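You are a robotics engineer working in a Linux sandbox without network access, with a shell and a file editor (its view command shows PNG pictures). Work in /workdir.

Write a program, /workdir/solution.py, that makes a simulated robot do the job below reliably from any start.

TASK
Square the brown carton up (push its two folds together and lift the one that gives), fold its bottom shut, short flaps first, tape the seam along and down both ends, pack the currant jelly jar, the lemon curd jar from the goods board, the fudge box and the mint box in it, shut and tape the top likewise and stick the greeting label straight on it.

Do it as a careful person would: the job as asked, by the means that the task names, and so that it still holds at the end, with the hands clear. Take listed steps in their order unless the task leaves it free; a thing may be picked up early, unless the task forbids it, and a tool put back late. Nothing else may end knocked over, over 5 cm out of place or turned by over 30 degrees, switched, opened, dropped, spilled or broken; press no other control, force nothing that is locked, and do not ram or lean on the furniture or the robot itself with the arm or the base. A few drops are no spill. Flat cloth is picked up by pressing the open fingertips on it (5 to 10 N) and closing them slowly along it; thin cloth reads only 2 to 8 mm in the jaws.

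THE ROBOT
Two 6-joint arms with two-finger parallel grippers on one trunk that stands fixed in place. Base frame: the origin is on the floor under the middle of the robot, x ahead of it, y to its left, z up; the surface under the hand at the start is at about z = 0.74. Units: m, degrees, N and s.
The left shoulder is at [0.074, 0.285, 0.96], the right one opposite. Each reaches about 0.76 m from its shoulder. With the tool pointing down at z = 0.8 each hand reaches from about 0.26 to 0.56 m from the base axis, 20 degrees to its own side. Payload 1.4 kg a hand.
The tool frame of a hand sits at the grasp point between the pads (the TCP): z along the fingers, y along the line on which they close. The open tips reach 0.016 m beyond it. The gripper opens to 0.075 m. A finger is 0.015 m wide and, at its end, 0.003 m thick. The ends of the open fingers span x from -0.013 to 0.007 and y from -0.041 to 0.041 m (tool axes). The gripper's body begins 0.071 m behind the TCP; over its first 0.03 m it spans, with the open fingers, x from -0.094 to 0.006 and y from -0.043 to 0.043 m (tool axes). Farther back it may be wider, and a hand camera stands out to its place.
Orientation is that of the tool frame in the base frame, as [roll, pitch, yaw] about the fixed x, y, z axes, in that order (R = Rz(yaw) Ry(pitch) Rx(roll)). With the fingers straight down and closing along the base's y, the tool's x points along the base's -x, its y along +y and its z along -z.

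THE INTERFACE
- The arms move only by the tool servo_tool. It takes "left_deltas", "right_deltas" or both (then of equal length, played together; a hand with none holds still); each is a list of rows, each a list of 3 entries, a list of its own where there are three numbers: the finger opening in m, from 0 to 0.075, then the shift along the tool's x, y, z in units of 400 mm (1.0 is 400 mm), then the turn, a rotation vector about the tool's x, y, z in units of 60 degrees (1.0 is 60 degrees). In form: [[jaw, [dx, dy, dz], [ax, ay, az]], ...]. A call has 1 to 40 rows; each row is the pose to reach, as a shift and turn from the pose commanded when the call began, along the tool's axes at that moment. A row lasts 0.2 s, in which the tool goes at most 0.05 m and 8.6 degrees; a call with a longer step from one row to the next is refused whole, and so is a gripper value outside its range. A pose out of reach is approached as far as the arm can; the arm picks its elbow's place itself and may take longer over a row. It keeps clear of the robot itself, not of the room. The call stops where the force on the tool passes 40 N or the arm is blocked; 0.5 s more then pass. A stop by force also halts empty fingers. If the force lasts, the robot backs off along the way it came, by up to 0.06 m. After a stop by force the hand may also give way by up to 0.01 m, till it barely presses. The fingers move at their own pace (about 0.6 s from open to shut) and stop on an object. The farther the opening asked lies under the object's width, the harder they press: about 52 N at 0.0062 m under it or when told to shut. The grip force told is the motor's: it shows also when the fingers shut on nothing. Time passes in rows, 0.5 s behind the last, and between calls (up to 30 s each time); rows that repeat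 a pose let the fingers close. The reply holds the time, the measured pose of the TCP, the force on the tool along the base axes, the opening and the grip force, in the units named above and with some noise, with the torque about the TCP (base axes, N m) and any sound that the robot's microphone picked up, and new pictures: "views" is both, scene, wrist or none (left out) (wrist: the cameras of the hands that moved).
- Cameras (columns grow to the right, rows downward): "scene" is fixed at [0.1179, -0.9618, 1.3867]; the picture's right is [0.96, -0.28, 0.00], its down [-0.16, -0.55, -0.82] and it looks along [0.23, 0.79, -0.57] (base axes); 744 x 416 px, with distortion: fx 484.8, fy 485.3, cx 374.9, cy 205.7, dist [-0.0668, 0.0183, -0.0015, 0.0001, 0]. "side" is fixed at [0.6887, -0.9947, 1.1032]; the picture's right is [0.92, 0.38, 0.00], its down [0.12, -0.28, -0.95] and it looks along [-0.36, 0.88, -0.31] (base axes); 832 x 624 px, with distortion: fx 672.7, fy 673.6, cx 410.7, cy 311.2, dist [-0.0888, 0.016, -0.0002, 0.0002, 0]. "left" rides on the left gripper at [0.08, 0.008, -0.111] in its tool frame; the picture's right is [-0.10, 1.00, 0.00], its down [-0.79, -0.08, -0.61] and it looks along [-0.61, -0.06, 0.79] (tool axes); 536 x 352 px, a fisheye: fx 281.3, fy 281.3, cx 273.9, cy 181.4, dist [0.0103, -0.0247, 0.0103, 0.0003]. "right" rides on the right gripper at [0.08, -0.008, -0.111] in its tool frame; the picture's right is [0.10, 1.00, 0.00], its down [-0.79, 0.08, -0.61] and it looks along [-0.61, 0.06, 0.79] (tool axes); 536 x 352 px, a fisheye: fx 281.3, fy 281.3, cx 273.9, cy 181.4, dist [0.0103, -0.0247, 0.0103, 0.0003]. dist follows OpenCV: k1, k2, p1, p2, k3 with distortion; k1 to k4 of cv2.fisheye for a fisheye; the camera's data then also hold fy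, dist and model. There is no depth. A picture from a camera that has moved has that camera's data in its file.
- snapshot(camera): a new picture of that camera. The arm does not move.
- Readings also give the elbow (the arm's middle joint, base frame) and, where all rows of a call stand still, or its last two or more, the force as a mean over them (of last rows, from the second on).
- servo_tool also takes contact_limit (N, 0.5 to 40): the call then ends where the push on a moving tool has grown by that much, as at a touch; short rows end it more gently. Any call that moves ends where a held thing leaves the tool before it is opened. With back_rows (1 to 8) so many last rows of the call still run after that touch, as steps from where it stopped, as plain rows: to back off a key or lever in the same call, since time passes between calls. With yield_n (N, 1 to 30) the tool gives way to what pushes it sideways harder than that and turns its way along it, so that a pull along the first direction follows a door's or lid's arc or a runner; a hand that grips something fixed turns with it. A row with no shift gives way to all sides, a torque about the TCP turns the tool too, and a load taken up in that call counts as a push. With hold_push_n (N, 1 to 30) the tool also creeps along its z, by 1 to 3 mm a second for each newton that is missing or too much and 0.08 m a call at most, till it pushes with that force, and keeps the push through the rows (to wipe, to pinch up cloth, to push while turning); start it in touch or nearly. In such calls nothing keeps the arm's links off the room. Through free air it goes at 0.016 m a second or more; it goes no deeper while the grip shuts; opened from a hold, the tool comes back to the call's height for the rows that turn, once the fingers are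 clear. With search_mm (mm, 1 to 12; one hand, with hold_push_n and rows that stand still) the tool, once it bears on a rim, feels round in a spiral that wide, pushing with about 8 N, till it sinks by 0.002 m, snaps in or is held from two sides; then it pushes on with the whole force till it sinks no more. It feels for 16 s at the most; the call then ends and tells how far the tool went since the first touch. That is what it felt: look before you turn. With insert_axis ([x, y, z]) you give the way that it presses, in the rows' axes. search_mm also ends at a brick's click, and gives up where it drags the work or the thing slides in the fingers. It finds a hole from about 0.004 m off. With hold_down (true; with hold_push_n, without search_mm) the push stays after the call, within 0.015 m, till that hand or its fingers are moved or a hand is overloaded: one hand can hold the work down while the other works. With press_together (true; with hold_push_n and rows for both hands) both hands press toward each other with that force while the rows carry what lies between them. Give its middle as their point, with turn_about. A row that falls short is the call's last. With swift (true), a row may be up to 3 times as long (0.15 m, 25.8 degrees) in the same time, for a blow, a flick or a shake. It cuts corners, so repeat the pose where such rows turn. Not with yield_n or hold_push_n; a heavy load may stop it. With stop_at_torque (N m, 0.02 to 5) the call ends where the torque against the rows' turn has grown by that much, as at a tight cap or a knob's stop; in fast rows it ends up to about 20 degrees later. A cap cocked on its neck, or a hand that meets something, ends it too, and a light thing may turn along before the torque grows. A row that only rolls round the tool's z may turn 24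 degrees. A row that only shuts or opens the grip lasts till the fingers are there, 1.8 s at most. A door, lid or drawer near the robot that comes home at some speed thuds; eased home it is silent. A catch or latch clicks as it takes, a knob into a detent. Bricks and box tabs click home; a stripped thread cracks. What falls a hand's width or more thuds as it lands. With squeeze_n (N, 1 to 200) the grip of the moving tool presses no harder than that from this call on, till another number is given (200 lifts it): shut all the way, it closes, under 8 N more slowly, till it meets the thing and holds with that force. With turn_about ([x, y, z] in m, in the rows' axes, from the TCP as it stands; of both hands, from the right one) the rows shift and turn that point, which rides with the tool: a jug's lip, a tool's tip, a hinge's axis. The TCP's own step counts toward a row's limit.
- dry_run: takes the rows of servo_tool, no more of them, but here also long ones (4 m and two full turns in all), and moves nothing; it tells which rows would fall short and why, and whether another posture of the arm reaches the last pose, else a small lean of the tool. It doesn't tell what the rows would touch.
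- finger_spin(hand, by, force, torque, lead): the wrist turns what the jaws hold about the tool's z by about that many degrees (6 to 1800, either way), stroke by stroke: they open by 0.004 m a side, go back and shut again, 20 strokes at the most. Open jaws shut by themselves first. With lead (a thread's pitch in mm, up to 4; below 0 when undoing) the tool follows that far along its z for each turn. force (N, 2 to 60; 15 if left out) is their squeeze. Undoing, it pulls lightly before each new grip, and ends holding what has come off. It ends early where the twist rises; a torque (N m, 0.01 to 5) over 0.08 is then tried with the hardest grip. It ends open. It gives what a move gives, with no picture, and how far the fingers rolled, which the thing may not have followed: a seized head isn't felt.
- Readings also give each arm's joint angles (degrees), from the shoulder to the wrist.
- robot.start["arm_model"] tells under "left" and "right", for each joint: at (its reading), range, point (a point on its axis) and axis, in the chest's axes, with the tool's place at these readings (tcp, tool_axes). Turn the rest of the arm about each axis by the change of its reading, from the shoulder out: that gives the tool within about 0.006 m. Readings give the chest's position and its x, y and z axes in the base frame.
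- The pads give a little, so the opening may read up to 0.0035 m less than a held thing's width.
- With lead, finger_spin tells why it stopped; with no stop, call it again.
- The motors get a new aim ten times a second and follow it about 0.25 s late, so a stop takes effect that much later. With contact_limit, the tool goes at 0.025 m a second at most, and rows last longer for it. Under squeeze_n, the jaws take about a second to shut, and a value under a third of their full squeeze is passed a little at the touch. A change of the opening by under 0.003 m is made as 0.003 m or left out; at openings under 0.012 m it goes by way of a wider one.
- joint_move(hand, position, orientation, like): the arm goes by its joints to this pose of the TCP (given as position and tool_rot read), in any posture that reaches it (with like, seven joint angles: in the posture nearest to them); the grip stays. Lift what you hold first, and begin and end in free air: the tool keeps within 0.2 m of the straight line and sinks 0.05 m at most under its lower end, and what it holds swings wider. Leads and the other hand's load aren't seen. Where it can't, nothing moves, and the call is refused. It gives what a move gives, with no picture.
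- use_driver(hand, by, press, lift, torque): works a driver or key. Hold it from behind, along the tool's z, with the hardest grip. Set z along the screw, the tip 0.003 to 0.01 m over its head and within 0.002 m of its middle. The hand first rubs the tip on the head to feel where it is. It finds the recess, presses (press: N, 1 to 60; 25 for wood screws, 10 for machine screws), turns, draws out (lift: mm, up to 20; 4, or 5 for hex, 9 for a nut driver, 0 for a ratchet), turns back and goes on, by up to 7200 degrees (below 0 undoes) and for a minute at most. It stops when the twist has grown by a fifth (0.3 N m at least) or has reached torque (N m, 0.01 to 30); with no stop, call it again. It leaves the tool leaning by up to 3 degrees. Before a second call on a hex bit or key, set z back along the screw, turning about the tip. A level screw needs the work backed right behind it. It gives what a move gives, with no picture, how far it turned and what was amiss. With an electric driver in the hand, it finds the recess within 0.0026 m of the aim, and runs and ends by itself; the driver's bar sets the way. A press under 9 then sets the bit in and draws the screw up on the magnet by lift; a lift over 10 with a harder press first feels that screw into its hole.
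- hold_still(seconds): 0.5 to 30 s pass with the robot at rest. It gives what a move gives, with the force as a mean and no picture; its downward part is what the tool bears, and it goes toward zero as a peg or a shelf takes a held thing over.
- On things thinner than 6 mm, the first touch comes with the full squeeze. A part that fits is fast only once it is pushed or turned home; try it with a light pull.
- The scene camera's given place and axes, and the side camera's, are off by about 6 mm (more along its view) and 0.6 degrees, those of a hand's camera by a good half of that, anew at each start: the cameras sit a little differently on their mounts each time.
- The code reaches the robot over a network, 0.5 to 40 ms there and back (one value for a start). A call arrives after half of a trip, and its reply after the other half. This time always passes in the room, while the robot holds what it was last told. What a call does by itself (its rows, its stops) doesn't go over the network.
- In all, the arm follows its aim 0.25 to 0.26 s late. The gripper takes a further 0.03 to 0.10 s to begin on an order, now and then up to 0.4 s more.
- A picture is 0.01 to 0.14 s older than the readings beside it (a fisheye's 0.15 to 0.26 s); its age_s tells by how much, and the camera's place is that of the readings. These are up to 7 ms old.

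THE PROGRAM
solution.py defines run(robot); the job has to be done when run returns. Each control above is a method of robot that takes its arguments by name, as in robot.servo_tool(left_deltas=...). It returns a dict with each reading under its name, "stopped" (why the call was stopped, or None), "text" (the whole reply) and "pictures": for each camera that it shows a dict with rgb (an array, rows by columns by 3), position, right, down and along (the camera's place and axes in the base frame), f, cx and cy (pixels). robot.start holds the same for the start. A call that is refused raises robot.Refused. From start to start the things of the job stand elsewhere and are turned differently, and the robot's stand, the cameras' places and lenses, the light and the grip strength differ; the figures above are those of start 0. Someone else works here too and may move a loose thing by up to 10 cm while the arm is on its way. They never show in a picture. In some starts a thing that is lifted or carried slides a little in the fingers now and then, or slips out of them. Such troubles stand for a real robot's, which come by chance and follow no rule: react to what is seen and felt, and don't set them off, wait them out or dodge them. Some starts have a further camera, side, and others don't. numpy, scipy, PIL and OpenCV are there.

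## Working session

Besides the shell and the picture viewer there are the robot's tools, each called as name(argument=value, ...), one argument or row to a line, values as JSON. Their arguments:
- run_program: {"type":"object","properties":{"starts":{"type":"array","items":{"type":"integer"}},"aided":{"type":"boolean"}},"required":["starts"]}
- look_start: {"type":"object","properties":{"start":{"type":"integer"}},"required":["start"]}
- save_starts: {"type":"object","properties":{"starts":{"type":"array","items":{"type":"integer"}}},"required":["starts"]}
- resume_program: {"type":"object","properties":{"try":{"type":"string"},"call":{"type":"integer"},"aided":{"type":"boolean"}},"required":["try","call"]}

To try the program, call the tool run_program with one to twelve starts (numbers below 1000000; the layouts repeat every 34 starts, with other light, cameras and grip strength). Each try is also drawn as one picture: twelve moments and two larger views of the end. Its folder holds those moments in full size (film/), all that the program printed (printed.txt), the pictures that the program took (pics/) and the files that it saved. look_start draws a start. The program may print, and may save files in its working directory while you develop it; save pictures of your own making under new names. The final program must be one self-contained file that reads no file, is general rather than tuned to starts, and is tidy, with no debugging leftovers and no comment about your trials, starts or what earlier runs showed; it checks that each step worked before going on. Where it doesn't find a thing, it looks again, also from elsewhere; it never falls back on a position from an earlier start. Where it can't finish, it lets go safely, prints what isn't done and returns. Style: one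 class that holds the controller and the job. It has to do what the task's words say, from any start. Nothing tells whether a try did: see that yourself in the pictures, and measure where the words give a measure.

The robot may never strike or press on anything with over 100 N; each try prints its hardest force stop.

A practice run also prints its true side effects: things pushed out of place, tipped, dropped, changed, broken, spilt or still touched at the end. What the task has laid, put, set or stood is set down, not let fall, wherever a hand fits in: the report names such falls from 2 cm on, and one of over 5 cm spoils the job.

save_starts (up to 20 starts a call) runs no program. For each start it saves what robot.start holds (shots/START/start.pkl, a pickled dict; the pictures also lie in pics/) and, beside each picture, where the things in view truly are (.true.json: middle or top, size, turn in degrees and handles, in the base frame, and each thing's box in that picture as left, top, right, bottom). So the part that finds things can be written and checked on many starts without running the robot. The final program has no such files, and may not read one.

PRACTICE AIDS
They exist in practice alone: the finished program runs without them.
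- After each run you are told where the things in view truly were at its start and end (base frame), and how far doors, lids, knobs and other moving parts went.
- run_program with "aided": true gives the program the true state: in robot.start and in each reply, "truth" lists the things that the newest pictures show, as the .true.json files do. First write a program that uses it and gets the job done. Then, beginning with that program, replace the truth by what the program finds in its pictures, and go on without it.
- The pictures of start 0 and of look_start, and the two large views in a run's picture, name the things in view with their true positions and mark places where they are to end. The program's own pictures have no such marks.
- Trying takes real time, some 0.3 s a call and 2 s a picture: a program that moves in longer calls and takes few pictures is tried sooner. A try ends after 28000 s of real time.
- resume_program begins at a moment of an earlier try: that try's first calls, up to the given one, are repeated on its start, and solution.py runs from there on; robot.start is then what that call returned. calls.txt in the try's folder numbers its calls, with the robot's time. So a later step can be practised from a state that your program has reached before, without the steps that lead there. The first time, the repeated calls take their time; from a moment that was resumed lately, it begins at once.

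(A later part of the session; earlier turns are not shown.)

```bash
cd /workdir; cat src/20_move.py src/30_cam.py src/50_fit.py
```

```text
    # ------------------------------------------------------------------ motion

    def command(self, hand, q):
        """The pose to send so that the soft arm comes to rest at the true joint angles q."""
        q = (q - self.offset[hand] - self.give(hand, q) + self.trim[hand] + JOINT_LAG * self.sense[hand]
             + self.burden(hand, q) / JOINT_STIFFNESS)
        q = np.clip(q, JOINT_RANGE[:, 0] + 0.01, JOINT_RANGE[:, 1] - 0.01)
        return inverse(self.stand[hand]) @ self.forward(hand, q)

    def play(self, paths, hold=0, push=None, **options):
        """Run joint paths of equal length, a row for each entry; False if the robot stopped short.

        push gives for each hand the force (N) that it is to exert by the end, or a list of forces along the way.
        """
        rows = {}
        for hand, path in paths.items():
            rows[hand], last = [], self.goal[hand]
            forces = np.vstack([self.push[hand], (push or {}).get(hand, self.push[hand])])
            for k, q in enumerate(list(path) + [path[-1]] * hold):
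                at = (len(forces) - 1) * (k + 1) / len(path)
                self.push[hand] = np.array([np.interp(at, np.arange(len(forces)), part) for part in forces.T])
                self.sense[hand] = np.clip(self.sense[hand] + (q - last) / JOINT_LAG, -1, 1)
                rows[hand].append(self.command(hand, q))
                last = q
        if not self.send(rows, **options):
            return False
        for hand, path in paths.items():
            self.goal[hand] = path[-1]
        return True

    def send(self, rows, **options):
        rows = self.thinned(rows)
        count = len(next(iter(rows.values())))
        size = -(-count // -(-count // 40))
        for first in range(0, count, size):
            deltas = {}
            for hand, poses in rows.items():
                local = inverse(self.sent[hand]) @ np.array(poses[first:first + size])
                deltas[hand + "_deltas"] = [
                    [float(self.jaw[hand]), (t[:3, 3] / 0.4).tolist(), (np.degrees(rotvec(t[:3, :3])) / 60).tolist()]
                    for t in local]
            self.reply = self.robot.servo_tool(**deltas, **options)
            if self.reply["stopped"] or "out of reach" in self.reply["text"]:
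                self.resync(HANDS if self.reply["stopped"] else rows)
                return False
            for hand in rows:
                self.sent[hand] = rows[hand][first:first + size][-1]
        return True

    def thinned(self, rows):
        """The same rows with more put in wherever a step is longer than the robot takes."""
        out = {hand: [] for hand in rows}
        last = {hand: self.sent[hand] for hand in rows}
        for step in zip(*rows.values()):
            step = dict(zip(rows, step))
            count = max(self.row_count(last[hand], step[hand], 0.245, 42) for hand in rows)
            for hand in rows:
                out[hand] += [blend(last[hand], step[hand], (i + 1) / count) for i in range(count)]
            last = step
        return out

    @staticmethod
    def row_count(a, b, speed, turn_speed):
        shift = np.linalg.norm(b[:3, 3] - a[:3, 3]) / speed
        turn = np.degrees(np.linalg.norm(rotvec(b[:3, :3] @ a[:3, :3].T))) / turn_speed
        return max(1, int(np.ceil(max(shift, turn) / 0.2 - 1e-6)))

    def resync(self, hands):
        """After a stop the robot's aim is about where the arm stands."""
        for hand in hands:
            self.push[hand] = np.zeros(3)
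            self.sent[hand], self.goal[hand] = self.read_pose(hand), self.joints(hand)
            self.trim[hand], self.sense[hand] = np.zeros(6), np.zeros(6)

    def line(self, left=None, right=None, speed=0.1, turn_speed=35, **options):
        """Move through tool poses in straight pieces; given both, the hands keep in step."""
        stops = {h: np.reshape(p, (-1, 4, 4)) for h, p in zip(HANDS, (left, right)) if p is not None}
        paths, last = {h: [] for h in stops}, {h: self.aimed(h) for h in stops}
        for step in zip(*stops.values()):
            step = dict(zip(stops, step))
            count = max(self.row_count(last[h], step[h], speed, turn_speed) for h in stops)
            for h in stops:
                q, margin = self.solve(h, np.array([blend(last[h], step[h], (i + 1) / count) for i in range(count)]))
                if margin.min() < -6:
                    raise Unfinished(f"a place is out of the {h} arm's reach")
                paths[h] += list(q)
            last = step
        return self.play(paths, **options)

    def sweep(self, corners, speed=0.22, **options):
        """Move one or both arms through joint-space corners."""
        paths = {}
        for hand, points in corners.items():
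            q = np.vstack([np.linspace(a, b, 30)[1:] for a, b in zip(points, points[1:])])
            q = np.vstack([points[0], q])
            tools = self.forward(hand, q)
            shift = np.linalg.norm(np.diff(tools[:, :3, 3], axis=0), axis=1) / speed
            turn = np.linalg.norm(rotvec(tools[1:, :3, :3] @ np.swapaxes(tools[:-1, :3, :3], 1, 2)), axis=1) / 0.68
            paths[hand] = (q, np.r_[0, np.cumsum(np.maximum(shift, turn) + 1e-9)])
        count = int(max(clock[-1] for _, clock in paths.values()) / 0.2) + 1
        return self.play({hand: np.array([np.interp(np.linspace(0, clock[-1], count + 1)[1:], clock, q[:, j])
                                          for j in range(6)]).T for hand, (q, clock) in paths.items()}, **options)

    def go(self, hand, tool, jaw=None, speed=0.22, hold=0, **options):
        """Bring a hand to a pose by a way that keeps clear of all obstacles."""
        target, margin = self.solve(hand, tool)
        if margin < -2:
            raise Unfinished(f"a place is out of the {hand} arm's reach")
        widest = self.jaw[hand] if jaw is None else max(jaw, self.jaw[hand])
        corners = self.route(hand, target, jaw=widest, **options)
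        self.jaw[hand] = self.jaw[hand] if jaw is None else jaw
        self.trim[hand] = np.zeros(6)
        if not self.sweep({hand: corners}, speed, hold=hold):
            raise Unfinished(f"the {hand} arm was stopped on its way")

    def settle(self, *hands, within=0.002, tries=2):
        """Shake the joints' friction out of free hands until they stand where they were asked to."""
        for attempt in range(tries):
            off = [h for h in hands if np.linalg.norm(self.miss(h)) > within]
            if not off:
                return
            rows = {}
            for hand in off:
                self.trim[hand] += 0.6 * (self.goal[hand] - self.joints(hand)) * (attempt > 0)
                way = np.where(self.sense[hand] < 0, -1, 1)
                self.sense[hand] = np.zeros(6)
                rows[hand] = [self.command(hand, self.goal[hand] - size * way * JOINT_LAG)
                              for size in (2.3, -2.3, 1.8, -1.5, 1.2, -1.0, 0)]
            self.send(rows)

    def lean(self, rows=4, **push):
        """Let standing hands exert forces."""
        return self.play({hand: [self.goal[hand]] * rows for hand in push}, push=push)

    def miss(self, hand):
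        """How far the tool stands from where it was asked to."""
        return self.tool(hand)[:3, 3] - self.aimed(hand)[:3, 3]

    def grip(self, hand, jaw, rows=4, **options):
        self.jaw[hand] = jaw
        self.play({hand: [self.goal[hand]]}, hold=rows - 1, **options)
        return self.width(hand)


    def rest(self, *hands):
        """Take hands out of the way, high on their own sides."""
        for hand in hands:
            self.go(hand, self.forward(hand, np.radians(REST[hand])))

    def point(self, hand, local=TIP * UP):
        """Where a point of the tool is now."""
        return place(self.tool(hand), local)
    # ------------------------------------------------------------------ cameras

    def view(self, name, picture):
        """A picture with its lens and its true pose as far as that is known."""
        axes = np.array([picture["right"], picture["down"], picture["along"]]).T
        given = pose(picture["position"], Rotation.from_matrix(axes).as_matrix())
        view = SimpleNamespace(
            name=name, rgb=picture["rgb"], mask=None, fields={}, fisheye=picture.get("model") == "fisheye",
            focal=np.array([picture["f"], picture.get("fy", picture["f"])]),
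            centre=np.array([picture["cx"], picture["cy"]]), lens=np.array(picture.get("dist", [0] * 5), float),
            read={h: self.joints(h) - self.offset[h] for h in HANDS}, jaw={h: self.width(h) for h in HANDS})
        if name in HANDS:
            self.mount.setdefault(name, inverse(self.read_pose(name)) @ given)
        else:
            self.fixed.setdefault(name, given)
        return self.located(view)

    def located(self, view):
        name = view.name
        if name in HANDS:
            view.frame = self.forward(name, view.read[name] + self.offset[name]) @ self.mount[name]
        else:
            view.frame = self.fixed[name]
        return view

    def snap(self, name):
        return self.view(name, self.robot.snapshot(camera=name)["pictures"][name])

    @staticmethod
    def project(view, points):
        """Pixels of base-frame points."""
        p = (np.asarray(points, float) - view.frame[:3, 3]) @ view.frame[:3, :3]
        k = view.lens
        if view.fisheye:
            r = np.hypot(p[..., 0], p[..., 1]) + 1e-12
            t = np.minimum(np.arctan2(r, p[..., 2]), 1.5)
            xy = p[..., :2] * (t * np.polyval([k[3], k[2], k[1], k[0], 1], t * t) / r)[..., None]
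        else:
            x, y = np.moveaxis(p[..., :2] / np.maximum(p[..., 2:], 1e-3), -1, 0)
            r2 = np.minimum(x * x + y * y, 2)
            gain = np.polyval([k[4], k[1], k[0], 1], r2)
            xy = np.stack([x * gain + 2 * k[2] * x * y + k[3] * (r2 + 2 * x * x),
                           y * gain + k[2] * (r2 + 2 * y * y) + 2 * k[3] * x * y], -1)
        return xy * view.focal + view.centre

    @staticmethod
    def rays(view, pixels):
        """Base-frame directions of pixels."""
        matrix = np.array([[view.focal[0], 0, view.centre[0]], [0, view.focal[1], view.centre[1]], [0, 0, 1]])
        undistort = cv2.fisheye.undistortPoints if view.fisheye else cv2.undistortPoints
        xy = undistort(np.asarray(pixels, float).reshape(-1, 1, 2), matrix, view.lens).reshape(-1, 2)
        return unit(np.c_[xy, np.ones(len(xy))]) @ view.frame[:3, :3].T

    def on_level(self, view, pixels, z):
        """Where the rays of pixels meet the level z."""
        rays = self.rays(view, pixels)
        return view.frame[:3, 3] + rays * ((z - view.frame[2, 3]) / np.minimum(rays[:, 2], -1e-3))[:, None]

    def unhidden(self, view):
        """Mask of the pixels that show neither the robot's arms nor the lens's dark corners."""
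        mask = np.ones(view.rgb.shape[:2], np.uint8)
        for hand in HANDS:
            load, self.load[hand] = self.load[hand], None
            centres, radii = self.arm_balls(hand, view.read[hand] + self.offset[hand], view.jaw[hand])
            self.load[hand] = load
            away = centres - view.frame[:3, 3]
            far = np.linalg.norm(away, axis=1)
            seen = (away @ view.frame[:3, 2] > 0.25 * far) & (far > 0.075)
            grow = 0.004 if hand == view.name else 0.012
            for (u, v), r in zip(self.project(view, centres[seen]), (1.25 * radii[seen] + grow) / far[seen]):
                cv2.circle(mask, (int(u), int(v)), int(r * view.focal[0]), 0, -1)
        if view.fisheye:
            v, u = np.indices(mask.shape)
            mask[np.hypot(u - view.centre[0], v - view.centre[1]) > 1.03 * view.focal[0]] = 0
        return mask

    def resample(self, view, points, image=None):
        """The picture's values at a grid of base-frame points, and where these are in plain view."""
        if view.mask is None:
            view.mask = self.unhidden(view)
        uv = self.project(view, points).astype(np.float32)
        ahead = (points - view.frame[:3, 3]) @ view.frame[:3, 2] > 0.01
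        values = cv2.remap(view.rgb if image is None else image, uv[..., 0], uv[..., 1], cv2.INTER_LINEAR,
                           borderMode=cv2.BORDER_REPLICATE)
        return values, (cv2.remap(view.mask, uv[..., 0], uv[..., 1], cv2.INTER_NEAREST) > 0) & ahead

    @staticmethod
    def grid(frame, x_range, y_range, step):
        """Points of a frame's xy plane; rows run along its x, columns along its y."""
        x, y = np.meshgrid(np.arange(*x_range, step), np.arange(*y_range, step), indexing="ij")
        return place(frame, np.stack([x, y, 0 * x], -1))


    # ------------------------------------------------------------------ matching shapes to pictures

    @staticmethod
    def tones(rgb):
        """Redness, blueness and lightness of colours, on a log scale."""
        return np.log(rgb.astype(np.float32) + 10) @ np.float32([[1, 0, 0], [-1, -1, 1], [0, 1, 0]])

    def slopes(self, rgb):
        """Colour gradients as complex numbers (down the rows + i along them), in units of the picture's grain."""
        tones = cv2.GaussianBlur(self.tones(rgb) * np.float32([1.5, 1.5, 1]), (0, 0), 0.9)
        slopes = cv2.Sobel(tones, -1, 0, 1) + np.complex64(1j) * cv2.Sobel(tones, -1, 1, 0)
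        return slopes / (2 * np.median(np.linalg.norm(slopes[::3, ::3], axis=-1)) + 0.004)

    @staticmethod
    def edge_field(slopes, floor=1.0):
        """Strength and doubled direction of the edges, much the same for faint and for strong ones."""
        field = (slopes ** 2).sum(-1) / (cv2.GaussianBlur((np.abs(slopes) ** 2).sum(-1), (0, 0), 2.5) + floor)
        field = np.dstack([field.real, field.imag]).astype(np.float32)
        return field - cv2.GaussianBlur(field, (0, 0), 8)

    @staticmethod
    def outline(parts, spacing=0.006):
        """Points and directions along the edges of boxes and the upper rims of round parts."""
        points, ways = [], []
        for part in parts:
            half = part.half
            if part.rounding:
                axes = spin(2, np.linspace(0, 360, int(9 * half[0] / spacing) + 6, endpoint=False))
                lines = [(axes @ (half * [1, 0, 1]), axes[..., 1])]
            else:
                lines = []
                for axis, signs in itertools.product(np.flatnonzero(half > 0.005), [(1, 1), (1, -1), (-1, 1), (-1, -1)]):
                    count, way = int(2 * half[axis] / spacing), np.eye(3)[axis]
                    along = ((np.arange(count) + 0.5) * 2 / count - 1)[:, None] * way
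                    lines.append((half * (np.insert(signs, axis, 0) + along), np.tile(way, (count, 1))))
            points += [place(part.frame, line) for line, _ in lines]
            ways += [way @ part.frame[:3, :3].T for _, way in lines]
        return np.vstack(points), np.vstack(ways)

    @staticmethod
    def in_sight(eye, points, solids):
        """Which points have no solid between them and the eye."""
        free = np.ones(len(points), bool)
        for solid in solids:
            start = (points - solid.frame[:3, 3]) @ solid.frame[:3, :3]
            way = (eye - points) @ solid.frame[:3, :3] + 1e-12
            half = solid.half - 0.0002 - np.array([0.3, 0.3, 0]) * solid.rounding
            times = np.array([(-half - start) / way, (half - start) / way])
            enter, leave = times.min(0).max(1), times.max(0).min(1)
            free &= (enter > leave) | (leave < 0) | (enter > 1)
        return free

    def sighted(self, view, points, ways, solids):
        """Which edge points a picture shows, and the doubled direction across each edge there."""
        uv = self.project(view, points)
        along = (self.project(view, points + 0.001 * ways) - uv) @ [1j, 1]
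        seen = self.resample(view, points[None])[1][0] & self.in_sight(view.frame[:3, 3], points, solids)
        seen &= np.abs(along) * np.linalg.norm(points - view.frame[:3, 3], axis=1) > 0.0003 * view.focal[0]
        across = -(along[seen] / np.abs(along[seen])) ** 2
        return seen, np.c_[across.real, across.imag]

    def support(self, view, points, across, blur=0.0):
        """How well edge points [option, point] lie on a picture's edges, blurred by so many metres."""
        if not view.fields:
            view.fields[0] = self.edge_field(self.slopes(view.rgb))
        width = round(blur * view.focal[0] / np.linalg.norm(points[0].mean(0) - view.frame[:3, 3]))
        if width not in view.fields:
            view.fields[width] = cv2.GaussianBlur(view.fields[0], (0, 0), width) * np.hypot(1, width / 1.3)
        values, seen = self.resample(view, points, view.fields[width])
        return (values * across).sum(-1) * seen

    def occluders(self, name):
        return [box for key, box in self.obstacles.items() if not key.startswith((name, "table", "leaflet"))]

    def match(self, views, name, parts, frame, reach=0.012, turn=6.0, plane=np.eye(3)):
        """Slide and turn a shape in a plane until its edges lie on the pictures': its frame and how well it fits."""
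        steps = np.array(list(itertools.product(range(-3, 4), range(-3, 4), range(-3, 4) if turn else [0]))) / 3
        while True:
            local, ways = self.outline(parts, 0.006 if reach < 0.006 else 0.012)
            options = pose(frame[:3, 3] + steps * [reach, reach, 0] @ plane.T,
                           plane @ spin(2, steps[:, 2] * turn) @ plane.T @ frame[:3, :3])
            solids = self.posed(parts, frame) + self.occluders(name)
            total, count = np.zeros(len(steps)), 0
            for view in views:
                seen, across = self.sighted(view, place(frame, local), ways @ frame[:3, :3].T, solids)
                if seen.any():
                    points = local[seen] @ np.swapaxes(options[:, :3, :3], 1, 2) + options[:, None, :3, 3]
                    total += self.support(view, points, across, reach / 4).sum(1)
                    count += seen.sum()
            frame = options[np.argmax(total - 1e-6 * np.abs(steps).sum(1))]
            if reach < 0.0015:
                return frame, total.max() / (count + 0.1 * len(local))
            reach, turn = reach / 2.5, turn / 2.5

    @staticmethod
    def posed(parts, frame):
        return [block(frame @ part.frame, 2 * part.half, part.rounding) for part in parts]

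    def level_field(self, views, points):
        """The edges that all pictures agree on at a level grid of points."""
        total, weights = 0, 0.5
        for view in views:
            rgb, seen = self.resample(view, points)
            steep = unit(view.frame[:3, 3] - points)[..., 2]
            weight = cv2.erode(np.float32(seen * np.clip(3 * steep - 1, 0, 1)), np.ones((5, 5)))[..., None]
            if weight.any():
                tones = cv2.GaussianBlur(self.tones(rgb) * np.float32([1.5, 1.5, 1]), (0, 0), 0.7)
                slopes = cv2.Sobel(tones, -1, 0, 1) + np.complex64(1j) * cv2.Sobel(tones, -1, 1, 0)
                total = total + weight * slopes / np.hypot(np.linalg.norm(slopes, axis=-1, keepdims=True), 0.15)
                weights = weights + weight
        return self.edge_field(total / weights + np.zeros(points.shape), 0.03)

    def likely_places(self, views, parts, frame, reach, turns):
        """Frames within reach of a given one at which a shape's top outline is seen, the likeliest first."""
        points, ways = self.outline(self.posed(parts, frame), 0.002)
        top = (points[:, 2] > points[:, 2].max() - 0.013) & (np.abs(ways[:, 2]) < 0.2)
        top &= self.in_sight(frame[:3, 3] + 50 * UP, points, self.posed(parts, frame))
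        level, points, ways = points[top, 2].mean(), (points[top] - frame[:3, 3]) @ [1, 1j, 0], ways[top] @ [1, 1j, 0]
        step = max(0.002, np.abs(points).max() / 65)
        half = int(np.abs(points).max() / step) + 3
        far = np.broadcast_to(reach, 2) + half * step
        grid = self.grid(pose(np.r_[frame[:2, 3], level]), (-far[0], far[0]), (-far[1], far[1]), step)
        field = cv2.GaussianBlur(self.level_field(views, grid), (0, 0), 0.8)
        angles = np.arange(-turns, turns + 0.01, 2.5 * np.degrees(1 / half))
        scores = []
        for turn in np.exp(1j * np.radians(angles)):
            at, across = points * turn / step + half * (1 + 1j), -(ways * turn) ** 2 / len(points)
            pattern = np.zeros((2 * half + 1, 2 * half + 1, 2), np.float32)
            np.add.at(pattern, (np.rint(at.real).astype(int), np.rint(at.imag).astype(int)), np.c_[across.real, across.imag])
            scores.append(cv2.matchTemplate(field, pattern, cv2.TM_CCORR))
        best, which = np.max(scores, 0), np.argmax(scores, 0)
        peaks = sorted(zip(*np.nonzero(best >= cv2.dilate(best, np.ones((9, 9))))), key=lambda at: -best[at])[:25]
        return [(pose(np.r_[grid[i + half, j + half, :2], frame[2, 3]], spin(2, angles[which[i, j]]) @ frame[:3, :3]),
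                 best[i, j]) for i, j in peaks]

    def hue_share(self, views, frame, hues):
        """For points (in a frame) that should each have some hue: the least share of pictures that agree."""
        shares = [1.0]
        for hue, point in hues:
            points, agree = self.grid(pose(place(frame, point)), (-0.005, 0.006), (-0.005, 0.006), 0.005), [[0] * 3]
            for view in views:
                rgb, seen = self.resample(view, points)
                agree.append((self.tones(rgb[seen]) - self.wood[view.name]) @ HUES[hue] > 1)
            shares.append(np.concatenate(agree).mean())
        return min(shares)
```

```bash
cd /workdir; cat src/55_scene.py src/60_see.py src/70_square.py src/99_tail.py dev/paper.py dev/exp.py dev/sv.py tmp/o.py
```

```text
    # ------------------------------------------------------------------ the things on the table

    def parts(self, name):
        return list(self.plates(self.shear, self.bends).values()) if name == "carton" else SHAPES[name][0]

    def forget(self, name):
        """A thing that is in the hand, or gone, is no obstacle."""
        self.obstacles = {key: box for key, box in self.obstacles.items() if not key.startswith(name)}

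    def note(self, name, frame):
        """Record where a thing stands."""
        self.forget(name)
        self.at[name] = frame
        parts = self.plates(self.shear, self.bends) if name == "carton" else dict(enumerate(self.parts(name)))
        if name == "tape gun":
            parts["frame"] = block(pose([0.06, -0.035, 0.029], spin(2, -25)), [0.12, 0.05, 0.058])
        if name == "label":
            self.obstacles["feeder"] = block(frame @ pose([0.0255, 0, 0.037]), [0.118, 0.12, 0.074])
        self.obstacles.update(zip((f"{name} {key}" for key in parts), self.posed(parts.values(), frame)))

    def search(self, views, name, frame, reach, turns=None):
        """The best place for a thing within reach of a frame, or None where the pictures do not show it."""
        parts, hues, period = SHAPES.get(name, (self.parts(name), [], 360))
        places = self.likely_places(views, parts, frame, reach, period / 2 if turns is None else turns)
        if name == "label":
            places += [(at @ pose(matrix=spin(2, 180)), score) for at, score in places]
        taken = [at[:2, 3] for other, at in self.at.items() if other not in (name, "carton", "goods board")]
        rated = [(score ** 2 * min(share + 0.1, 0.4), at) for at, score in places
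                 if all(np.linalg.norm(at[:2, 3] - spot) > 0.045 for spot in taken)
                 for share in [self.hue_share(views, at, hues)] if share > 0.1]
        return max(rated, key=lambda pair: pair[0])[1] if rated else None

    def confirm(self, views, name, frame, reach=0.012):
        """A thing's exact frame if it stands within reach of the given one, else None."""
        if frame is None:
            return None
        parts, hues, period = SHAPES[name]
        frame, fit = self.match(views, name, parts, frame, reach, 500 * reach * (period > 0))
        return frame if fit > 0.35 and self.hue_share(views, frame, hues) > 0.1 else None

    def take_stock(self, views, points):
        """Find the table's edge, the leaflet and all the things of the job."""
        wood = self.grid(pose(TABLE * UP), (0.35, 0.65), (-0.6, 0.3), 0.01)
        for hand in HANDS:
            samples = [self.resample(view, wood) for view in views if view.name == hand]
            self.wood[hand] = np.median(np.vstack([self.tones(rgb[seen]) for rgb, seen in samples]), 0)
        nearest = np.sort(points[self.on_table(points, True), 0])[2]
        rim = self.grid(pose(TABLE * UP), (nearest - 0.07, nearest + 0.03), (-0.6, 0.2), 0.003)
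        self.edge = rim[self.level_field(views, rim)[2:-6, :, 0].mean(1).argmax() + 2, 0, 0]
        self.obstacles["table"] = brick([self.edge + 0.5, 0, TABLE - 0.1], [1.0, 2.0, 0.2])
        self.note_leaflet(points)
        for name in ("tape gun", "label", "fudge box", "mint box", "currant jelly jar", "lemon curd jar", "carton"):
            start = pose([0.5, -0.15, TABLE + BOARD * (name in GOODS)])
            if name == "carton":
                start = self.lying(start)
            for spot in (None, (0.4, 0.15), (0.4, -0.4), (0.6, 0.1), (0.55, -0.25), (0.3, -0.1)):
                if spot:
                    views = views + [self.lookout("left" if spot[1] > -0.15 else "right", np.r_[spot, TABLE])]
                frame = self.search(views, name, start, (0.35, 0.6))
                frame = self.size_up(views, frame) if name == "carton" else self.confirm(views, name, frame, 0.005)
                if frame is not None:
                    self.note(name, frame)
                    break
            else:
                raise Unfinished(f"the {name} is not found")
        middle = pose(np.r_[np.mean([self.at[name][:2, 3] for name in GOODS], 0), TABLE], self.at["mint box"][:3, :3])
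        self.note("goods board", self.match(views, "goods board", self.parts("goods board"), middle, 0.008, 3)[0])

    def note_leaflet(self, points):
        """The leaflet is the largest leaning plane among the points above the table."""
        points = points[(np.abs(points - [0.75, -0.3, TABLE + 0.17]) < [0.3, 0.4, 0.15]).all(1)]
        if len(points) < 30:
            return
        a, b, c = points[np.random.default_rng(0).integers(len(points), size=(3, 500))]
        normals = unit(np.cross(b - a, c - a) + 1e-9 * UP)
        inside = (np.abs(((points - a[:, None]) * normals[:, None]).sum(-1)) < 0.003) & (np.abs(normals[:, 2:]) < 0.8)
        points = points[inside[inside.sum(1).argmax()]]
        normal = np.linalg.svd(points - points.mean(0))[2][2]
        face = pose(points.mean(0), aim(normal * np.sign(normal[2]), UP))
        low, high = np.percentile(place(inverse(face), points)[:, 1], [3, 97])
        middle = [(TABLE + 0.12 - face[2, 3]) / face[2, 0], (low + high) / 2, -0.05]
        self.obstacles["leaflet"] = block(face @ pose(middle), [0.38, max(high - low + 0.12, 0.47), 0.1])

    def lookout(self, hand, target, distance=0.3, steepness=60, earlier=()):
        """Take a picture of a point from a clear posture, as unlike the earlier ones as can be."""
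        azimuth = heading(target - self.base[hand])
        axes = attitude(*np.meshgrid(azimuth + np.arange(-75, 76, 15), np.arange(-45, 61, 15),
                                     np.arange(-120, 121, 30))).reshape(-1, 3, 3)
        sight = np.tile(axes @ spin(1, -20)[:, 2], (2, 1))
        away = np.repeat([distance, 1.25 * distance], len(axes))
        eyes = target - away[:, None] * sight
        tools = pose(eyes - np.tile(axes @ self.mount[hand][:3, 3], (2, 1)), np.tile(axes, (2, 1, 1)))
        effort = np.abs(self.solve(hand, tools)[0] - self.goal[hand]).max(1)
        cost = (np.degrees(np.arcsin(-sight[:, 2])) - steepness) ** 2 / 40000 + 0.1 * (away - distance) + 0.004 * effort
        for view in earlier:
            cost = cost + 0.05 * np.maximum(sight @ unit(target - view.frame[:3, 3]) - 0.6, 0)
        best = self.choose(hand, tools[:, None], cost, enough=0.045, jaw=0)[0]
        self.go(hand, tools[best], 0, hold=2)
        return self.snap(hand)

    def locate(self, name, hand):
        """Look a thing up afresh; it may have been moved."""
        views, last = [], self.at[name]
        for attempt in range(5):
            spot = last[:3, 3] + 0.04 * UP - (0.04 * last[:3, 0] if name == "tape gun" else 0)
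            views.append(self.lookout(hand, spot, 0.24 + 0.05 * min(attempt, 2), earlier=views))
            frame = self.confirm(views, name, last)
            if frame is None and attempt:
                levels = {last[2, 3]} | ({TABLE, TABLE + BOARD} if name in GOODS else set())
                found = [self.search(views, name, shifted(last, (z - last[2, 3]) * UP), 0.1 + 0.03 * attempt)
                         for z in levels]
                frame = next((f for f in (self.confirm(views, name, at, 0.008) for at in found) if f is not None), None)
            if frame is not None:
                self.note(name, frame)
                return frame
        raise Unfinished(f"the {name} is not found again")

    # ------------------------------------------------------------------ the carton's shape

    @staticmethod
    def wall(side, shear):
        """A wall's frame (x along it, y outward, z toward the top) in the carton's, and its length."""
        sign, slant = 1 if side in ("front", "right") else -1, spin(2, shear)
        if side in ("front", "back"):
            middle, out, length = sign * WIDTH / 2 * slant[:, 1], sign * EY, LENGTH
        else:
            middle, out, length = sign * LENGTH / 2 * EX, sign * slant[:, 0], WIDTH
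        return pose(middle + CARD / 2 * out, np.stack([np.cross(out, UP), out, UP], 1)), length

    def flap(self, end, side, angle, shear):
        """A flap's frame (x along its hinge, y outward, z toward its rim) in the carton's."""
        wall = self.wall(side, shear)[0] @ pose(matrix=spin(1, 90 - 90 * ENDS[end]))
        return wall @ pose(HINGE[side] * UP, spin(0, angle))

    def plates(self, shear, bends):
        """The carton's walls and flaps by name, in its own frame."""
        plates = {}
        for side in HINGE:
            wall, length = self.wall(side, shear)
            plates[side] = block(wall, [length, CARD, 2 * HINGE[side]])
            for end in ENDS:
                middle = self.flap(end, side, bends[end, side], shear) @ pose(FLAP / 2 * UP)
                plates[f"{end} {side}"] = block(middle, [length - 0.004, CARD, FLAP])
        return plates

    def lying(self, frame, shear=FLAT):
        """The carton's frame when it lies on its front wall, with the seam along a frame's x."""
        height = TABLE + CARD + WIDTH / 2 * np.cos(np.radians(shear))
        return pose(np.r_[frame[:2, 3], height], spin(2, heading(frame[:3, 0])) @ spin(0, -90))

    def agreement(self, views, parts, others=(), blur=0.001):
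        """How much of the outline of some parts the pictures show."""
        points, ways = self.outline(parts)
        total = 0.0
        for view in views:
            seen, across = self.sighted(view, points, ways, list(parts) + list(others) + self.occluders("carton"))
            if seen.any():
                total += (self.support(view, points[None, seen], across, blur) - 0.1).sum()
        return total

    def sheared(self, frame, shear):
        """The carton's frame at another shear; a carton that lies keeps its lowest wall in place."""
        moved = (spin(2, self.shear) - spin(2, shear))[:, 1] * WIDTH / 2
        return frame @ pose(moved * np.round(-frame[2, 1]))

    def size_up(self, views, frame, reach=0.005, slack=0, flaps=()):
        """Fit the carton's place, its shear within some slack and some flaps' bends; None if it is not there."""
        if frame is None:
            return None
        frame, fit = self.match(views, "carton", self.parts("carton"), frame, reach, 400 * reach)
        for coarse in (1, 0.25) if slack or flaps else ():
            if slack:
                shears = np.clip(self.shear + coarse * np.linspace(-slack, slack, 13), -45, FLAT)
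                shear = max(shears, key=lambda shear: self.agreement(
                    views, self.posed(self.plates(shear, self.bends).values(), self.sheared(frame, shear)),
                    blur=coarse * slack * 0.0001))
                frame, self.shear = self.sheared(frame, shear), shear
            for key in flaps:
                name = " ".join(key)
                others = self.posed([p for k, p in self.plates(self.shear, self.bends).items() if k != name], frame)
                angles = np.arange(-12, 100, 4) if coarse == 1 else self.bends[key] + np.arange(-4, 5)
                self.bends[key] = max(angles, key=lambda angle: self.agreement(
                    views, self.posed([self.plates(self.shear, {**self.bends, key: angle})[name]], frame), others,
                    0.0015 * coarse) - 0.03 * abs(angle - self.bends[key]))
            frame, fit = self.match(views, "carton", self.parts("carton"), frame, 0.008 * coarse, 4 * coarse)
        self.last_fit = fit
        return frame if fit > 0.18 else None

    def inspect(self, expected, slack=0, flaps=(), hands=HANDS):
        """Measure the carton from fresh pictures; it may have slid or been moved."""
        views, shape = [], (self.shear, dict(self.bends))
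        self.note("carton", expected)
        for attempt in range(3):
            for hand in hands:
                views.append(self.lookout(hand, expected[:3, 3], 0.33 + 0.03 * attempt, 52, views))
            for wide in (False, True):
                self.shear, self.bends = shape[0], dict(shape[1])
                frame = self.search(views, "carton", expected, 0.14, 60) if wide else expected
                frame = self.size_up(views, frame, 0.012 if wide else 0.025, slack, flaps)
                if frame is not None:
                    self.note("carton", frame)
                    return frame
        self.shear, self.bends = shape
        raise Unfinished("the carton is not as it should be")

    # ------------------------------------------------------------------ squaring up

    @staticmethod
    def ground(frame):
        """A frame on the table under a lying carton: x toward its right fold, y toward its top."""
        return pose(np.r_[frame[:2, 3], TABLE], spin(2, heading(frame[:3, 0])))

    @staticmethod
    def fold_arc(ground, angle):
        """Where a fingertip meets the right fold while the right wall is raised to an angle."""
        return place(ground, np.array([0.03, -0.11, 0.001]) + spin(1, -np.asarray(angle, float))[..., 0] * WIDTH)

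    def plan_squaring(self, frame, tried=()):
        """The left fingertip pins the strip of the front flap that sticks out, the right one swings the fold up."""
        ground = self.ground(frame)
        along, lean, tilt, roll = options([-0.06, -0.08, -0.1, -0.12], [38, 46], np.arange(-50, 21, 7), [0, 180])
        axes = spin(1, tilt) @ spin(0, lean) @ DOWN @ spin(2, roll)
        corner = np.c_[np.where(axes[:, 2, 0] < 0, 0.006, -0.005), -0.003 * np.sign(axes[:, 1, 1]), 0 * lean + TIP]
        pins = np.stack([ground @ pose(np.c_[along, 0 * along + y, 0 * along + z], axes) @ pose(-corner)
                         for y, z in ((-0.142, 0), (-0.122, CARD))], 1)
        swept = block(ground @ pose([-0.05, 0.005, 0.08]), [0.46, 0.25, 0.16])
        cost = 0.03 * np.abs(along + 0.06) + 0.00002 * np.abs(tilt) + 0.0001 * np.abs(lean - 38)
        cost += 0.004 * np.isin(np.c_[along, lean] @ [100, 1], tried)
        pin, pin_worth = self.choose("left", pins, cost, 0.008, jaw=0, skip=14, ignore=["carton"], other=False,
                                     extra=[swept])
        lean, tilt, roll = options([8, 16, 24], np.arange(-50, 51, 10), [90, -90])
        axes = ground[:3, :3] @ spin(0, tilt) @ spin(1, lean) @ DOWN @ spin(2, roll)
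        swings = np.stack([tip_at(point, axes) for point in self.fold_arc(ground, [2, 45, 90, 133])], 1)
        swing, swing_worth = self.choose("right", swings, 0.00002 * np.abs(tilt) + 0.0001 * np.abs(lean - 16), 0.012,
                                         jaw=0, skip=14, ignore=["carton"], other=self.solve("left", pins[pin, 1])[0])
        overbent = place(ground, np.stack(options([-0.035, -0.07, -0.1], np.linspace(-0.12, 0.12, 7)), 1)
                         @ [[1, 0, -1.07], [0, 1, 0]] - 0.18 * EX)
        room = min(self.distance(overbent, box).min() for box in self.occluders("carton"))
        return SimpleNamespace(pin=inverse(ground) @ pins[pin, 0], corner=corner[pin], swing=axes[swing],
                               kind=100 * along[pin] + options([0] * 4, [38, 46], [0] * 11, [0, 0])[1][pin],
                               worth=(pin_worth, swing_worth, room))

def run(robot):
    CartonPacker(robot).run()
"the job on paper: truth instead of pictures, an ideal robot without contacts"
import sys;sys.path.insert(0,'/workdir/dev')
from exp import *
from lay import truth
import time
TN={'tape gun':'red tape gun','label':'greeting label','carton':'brown carton'}
def true_frame(T,name):
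    t=T[TN.get(name,name)];F=pose(t['centre'],spin(2,t['yaw']))
    F=F@{'tape gun':pose([.0333,.007,0]),'label':pose(matrix=spin(2,90)),'carton':pose([.075,0,0],spin(0,-90))}.get(name,np.eye(4))
    F[2,3]=.748 if name in GOODS else .7461 if name=='carton' else .74;return F
class Dry(Fake):
    class Refused(Exception):pass
    def __init__(s,n):
        super().__init__(n);s.r=dict(s.start);s.r['stopped']=None;s.r['text']=''
    def servo_tool(s,**k):
        s.r=dict(s.r)
        for h in HANDS:
            rows=k.get(h+'_deltas')
            if not rows:continue
            T=pose(s.r[h+'_position'],Rotation.from_euler('xyz',s.r[h+'_tool_rot'],degrees=True).as_matrix())@pose(np.array(rows[-1][1])*.4,rotation(np.radians(rows[-1][2])*60))
            s.r[h+'_position']=T[:3,3];s.r[h+'_tool_rot']=Rotation.from_matrix(T[:3,:3]).as_euler('xyz',degrees=True);s.r[h+'_width']=rows[-1][0];n=len(rows)
        s.r['time']+=n*.2+.5;return s.r
    def snapshot(s,camera):return s.r
    def hold_still(s,seconds):s.r['time']+=seconds;return s.r
def layout(b,n):
    T={}
    for k in(n,n+34):
        if os.path.exists(f'/workdir/shots/{k}'):T.update(truth(k))
    import glob
    for f in glob.glob('/workdir/runs/06[78]_start*/survey.pkl'):
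        if int(f.split('start')[1].split('/')[0])%34==n:
            c=f'/workdir/tmp/T{n}.pkl'
            if not os.path.exists(c):pickle.dump(pickle.load(open(f,'rb'))['T'],open(c,'wb'))
            T.update(pickle.load(open(c,'rb')))
    C=true_frame(T,'carton');co=place(C,np.c_[options([-.18,.18],[0],[-.128,.128]).T])
    if 'red tape gun' not in T:T['red tape gun']=dict(centre=[T['brown carton']['centre'][0]+.05,co[:,1].min()-.14,.77],yaw=0)
    if 'goods board' not in T:T['goods board']=dict(centre=np.mean([T[k]['centre'] for k in GOODS if k in T],0),yaw=T['mint box']['yaw'])
    for name in(*SHAPES,'carton'):b.note(name,true_frame(T,name))
    f=f'/workdir/tmp/room{n}.pkl'
    if os.path.exists(f):r=pickle.load(open(f,'rb'));b.edge,b.obstacles['leaflet']=r['edge'],r['leaflet']
    else:
        b.edge=max(.17,min(co[:,0].min()-.02,b.at['goods board'][0,3]-.13));foot=max(co[:,0].max()+.04,b.at['label'][0,3]+.05)
        b.obstacles['leaflet']=block(pose([foot,b.at['label'][1,3]-.32,.74],spin(1,30))@pose([.05,0,.14]),[.1,.47,.38])
    b.obstacles['table']=brick([b.edge+.5,0,.64],[1,2,.2]);b.right_end=min(b.at['tape gun'][1,3]-.1,-.6)
"development harness: logs calls, checkpoints state, prints truth"
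import os,sys,pickle,subprocess
exec(open('/workdir/dev/build.py').read().replace('len(sys.argv)>1','False'))
from packer import *
np.set_printoptions(precision=4,suppress=True,linewidth=170)
HZ=dict(front=.051,back=.051,left=.047,right=.047)
CACHE={}
class Proxy:
    def __init__(s,robot,n=0): s.r=robot;s.start=robot.start;s.Refused=getattr(robot,'Refused',Exception);s.n=n;s.truth={}
    def __getattr__(s,k):
        if k.startswith('__'):raise AttributeError(k)
        def f(**kw):
            r=getattr(s.r,k)(**kw);s.n+=1
            if r.get('truth'):s.truth={t['name']:t for t in r['truth']}
            ex=[l for l in r['text'].split('\n') if l and not l.startswith(('time','left_','right_','chest','left joints allow','right joints allow','truth','taken','stops so far','stopped in'))]
            if ex or r['stopped']:print(f'   [{s.n}]',r['stopped'],ex)
            return r
        return f
class Fake:
    def __init__(s,n): s.start=pickle.load(open(f'/workdir/shots/{n}/start.pkl','rb'))
class X(CartonPacker):
    def __init__(s,robot,ck=None):
        super().__init__(Proxy(robot))
        if ck:
            d=pickle.load(open('/workdir/runs/'+ck+'.pkl','rb'));s.robot.n=d.pop('n');s.robot.truth=d.pop('truth',{});s.__dict__.update(d)
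        else:
            s.robot.truth={t['name']:t for t in robot.start.get('truth',[])}
    def ck(s,name):
        d={k:v for k,v in s.__dict__.items() if k not in('robot','box')};d['n']=s.robot.n;d['truth']=s.robot.truth
        pickle.dump(d,open(name+'.pkl','wb'));print('CK',name,'call',s.robot.n,'t',s.reply['time'])
    def rep(s,tag='',hs=HANDS):
        o=f"[{s.robot.n}] {s.reply['time']:.0f}s {tag}"
        for h in hs:
            T=s.tool(h);A=s.aimed(h);t=place(T,[0,0,TIP])
            o+=f" |{h[0]} tip{t.round(3)} e{((t-place(A,[0,0,TIP]))*1000).round(0)} r{np.degrees(rotvec(T[:3,:3]@A[:3,:3].T)).round(0)} F{np.round(s.reply[h+'_ft_force'])} w{s.width(h)*1000:.1f}"
        print(o.replace('. ',' ').replace('.]',']').replace('  ',' ').replace('  ',' '))
    def state(s,c='scene'):
        v=s.snap(c);o=''
        for n,t in sorted(s.robot.truth.items()):
            if n=='brown carton':o=f"C{t['centre']} yaw{t['yaw']} tilt{t['tilt']} "+o
            elif 'now' in t:o+=' '+''.join(w[0] if w!='back' else 'K' for w in n.split()[2:])+f"={t['now']:.0f}"
            elif 'gun' in n:o+=f" gun{t['centre']} {t['yaw']} {t['tilt']}"
        print('     ',o);return v
"calibrated surveys, cached"
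import sys,glob,time;sys.path.insert(0,'/workdir/dev')
from exp import *
RUNS=sorted(glob.glob('/workdir/runs/06[78]_start*/survey.pkl'))
def load(f,fresh=False):
    n=int(f.split('start')[1].split('/')[0]);c=f'/workdir/tmp/sv{n}.pkl'
    b=X(Fake(3),f.split('runs/')[1][:-4]);b.n=n
    if os.path.exists(c) and not fresh:b.__dict__.update(pickle.load(open(c,'rb')))
    else:
        t=time.time();b.points=b.calibrate(b.V);print(n,'cal',round(time.time()-t,1),len(b.points),b.shared)
        pickle.dump({k:v for k,v in b.__dict__.items() if k!='robot'},open(c,'wb'))
    return b
if __name__=='__main__':
    for f in RUNS[int(sys.argv[1])::2]:load(f,True)
import sys;sys.path.insert(0,'/workdir/dev')
from paper import *
for n in range(34):
    b=X(Dry(n));layout(b,n);F=b.at['carton'];t=time.time();p=b.plan_squaring(F)
    print(n,F[:2,3].round(2),round(heading(F[:3,0])),'edge',round(b.edge,2),(np.array(p.worth)*1e3).round(),p.kind,p.pin[:3,2].round(1),p.pin[2,0].round(1))
print(time.time()-t)
```

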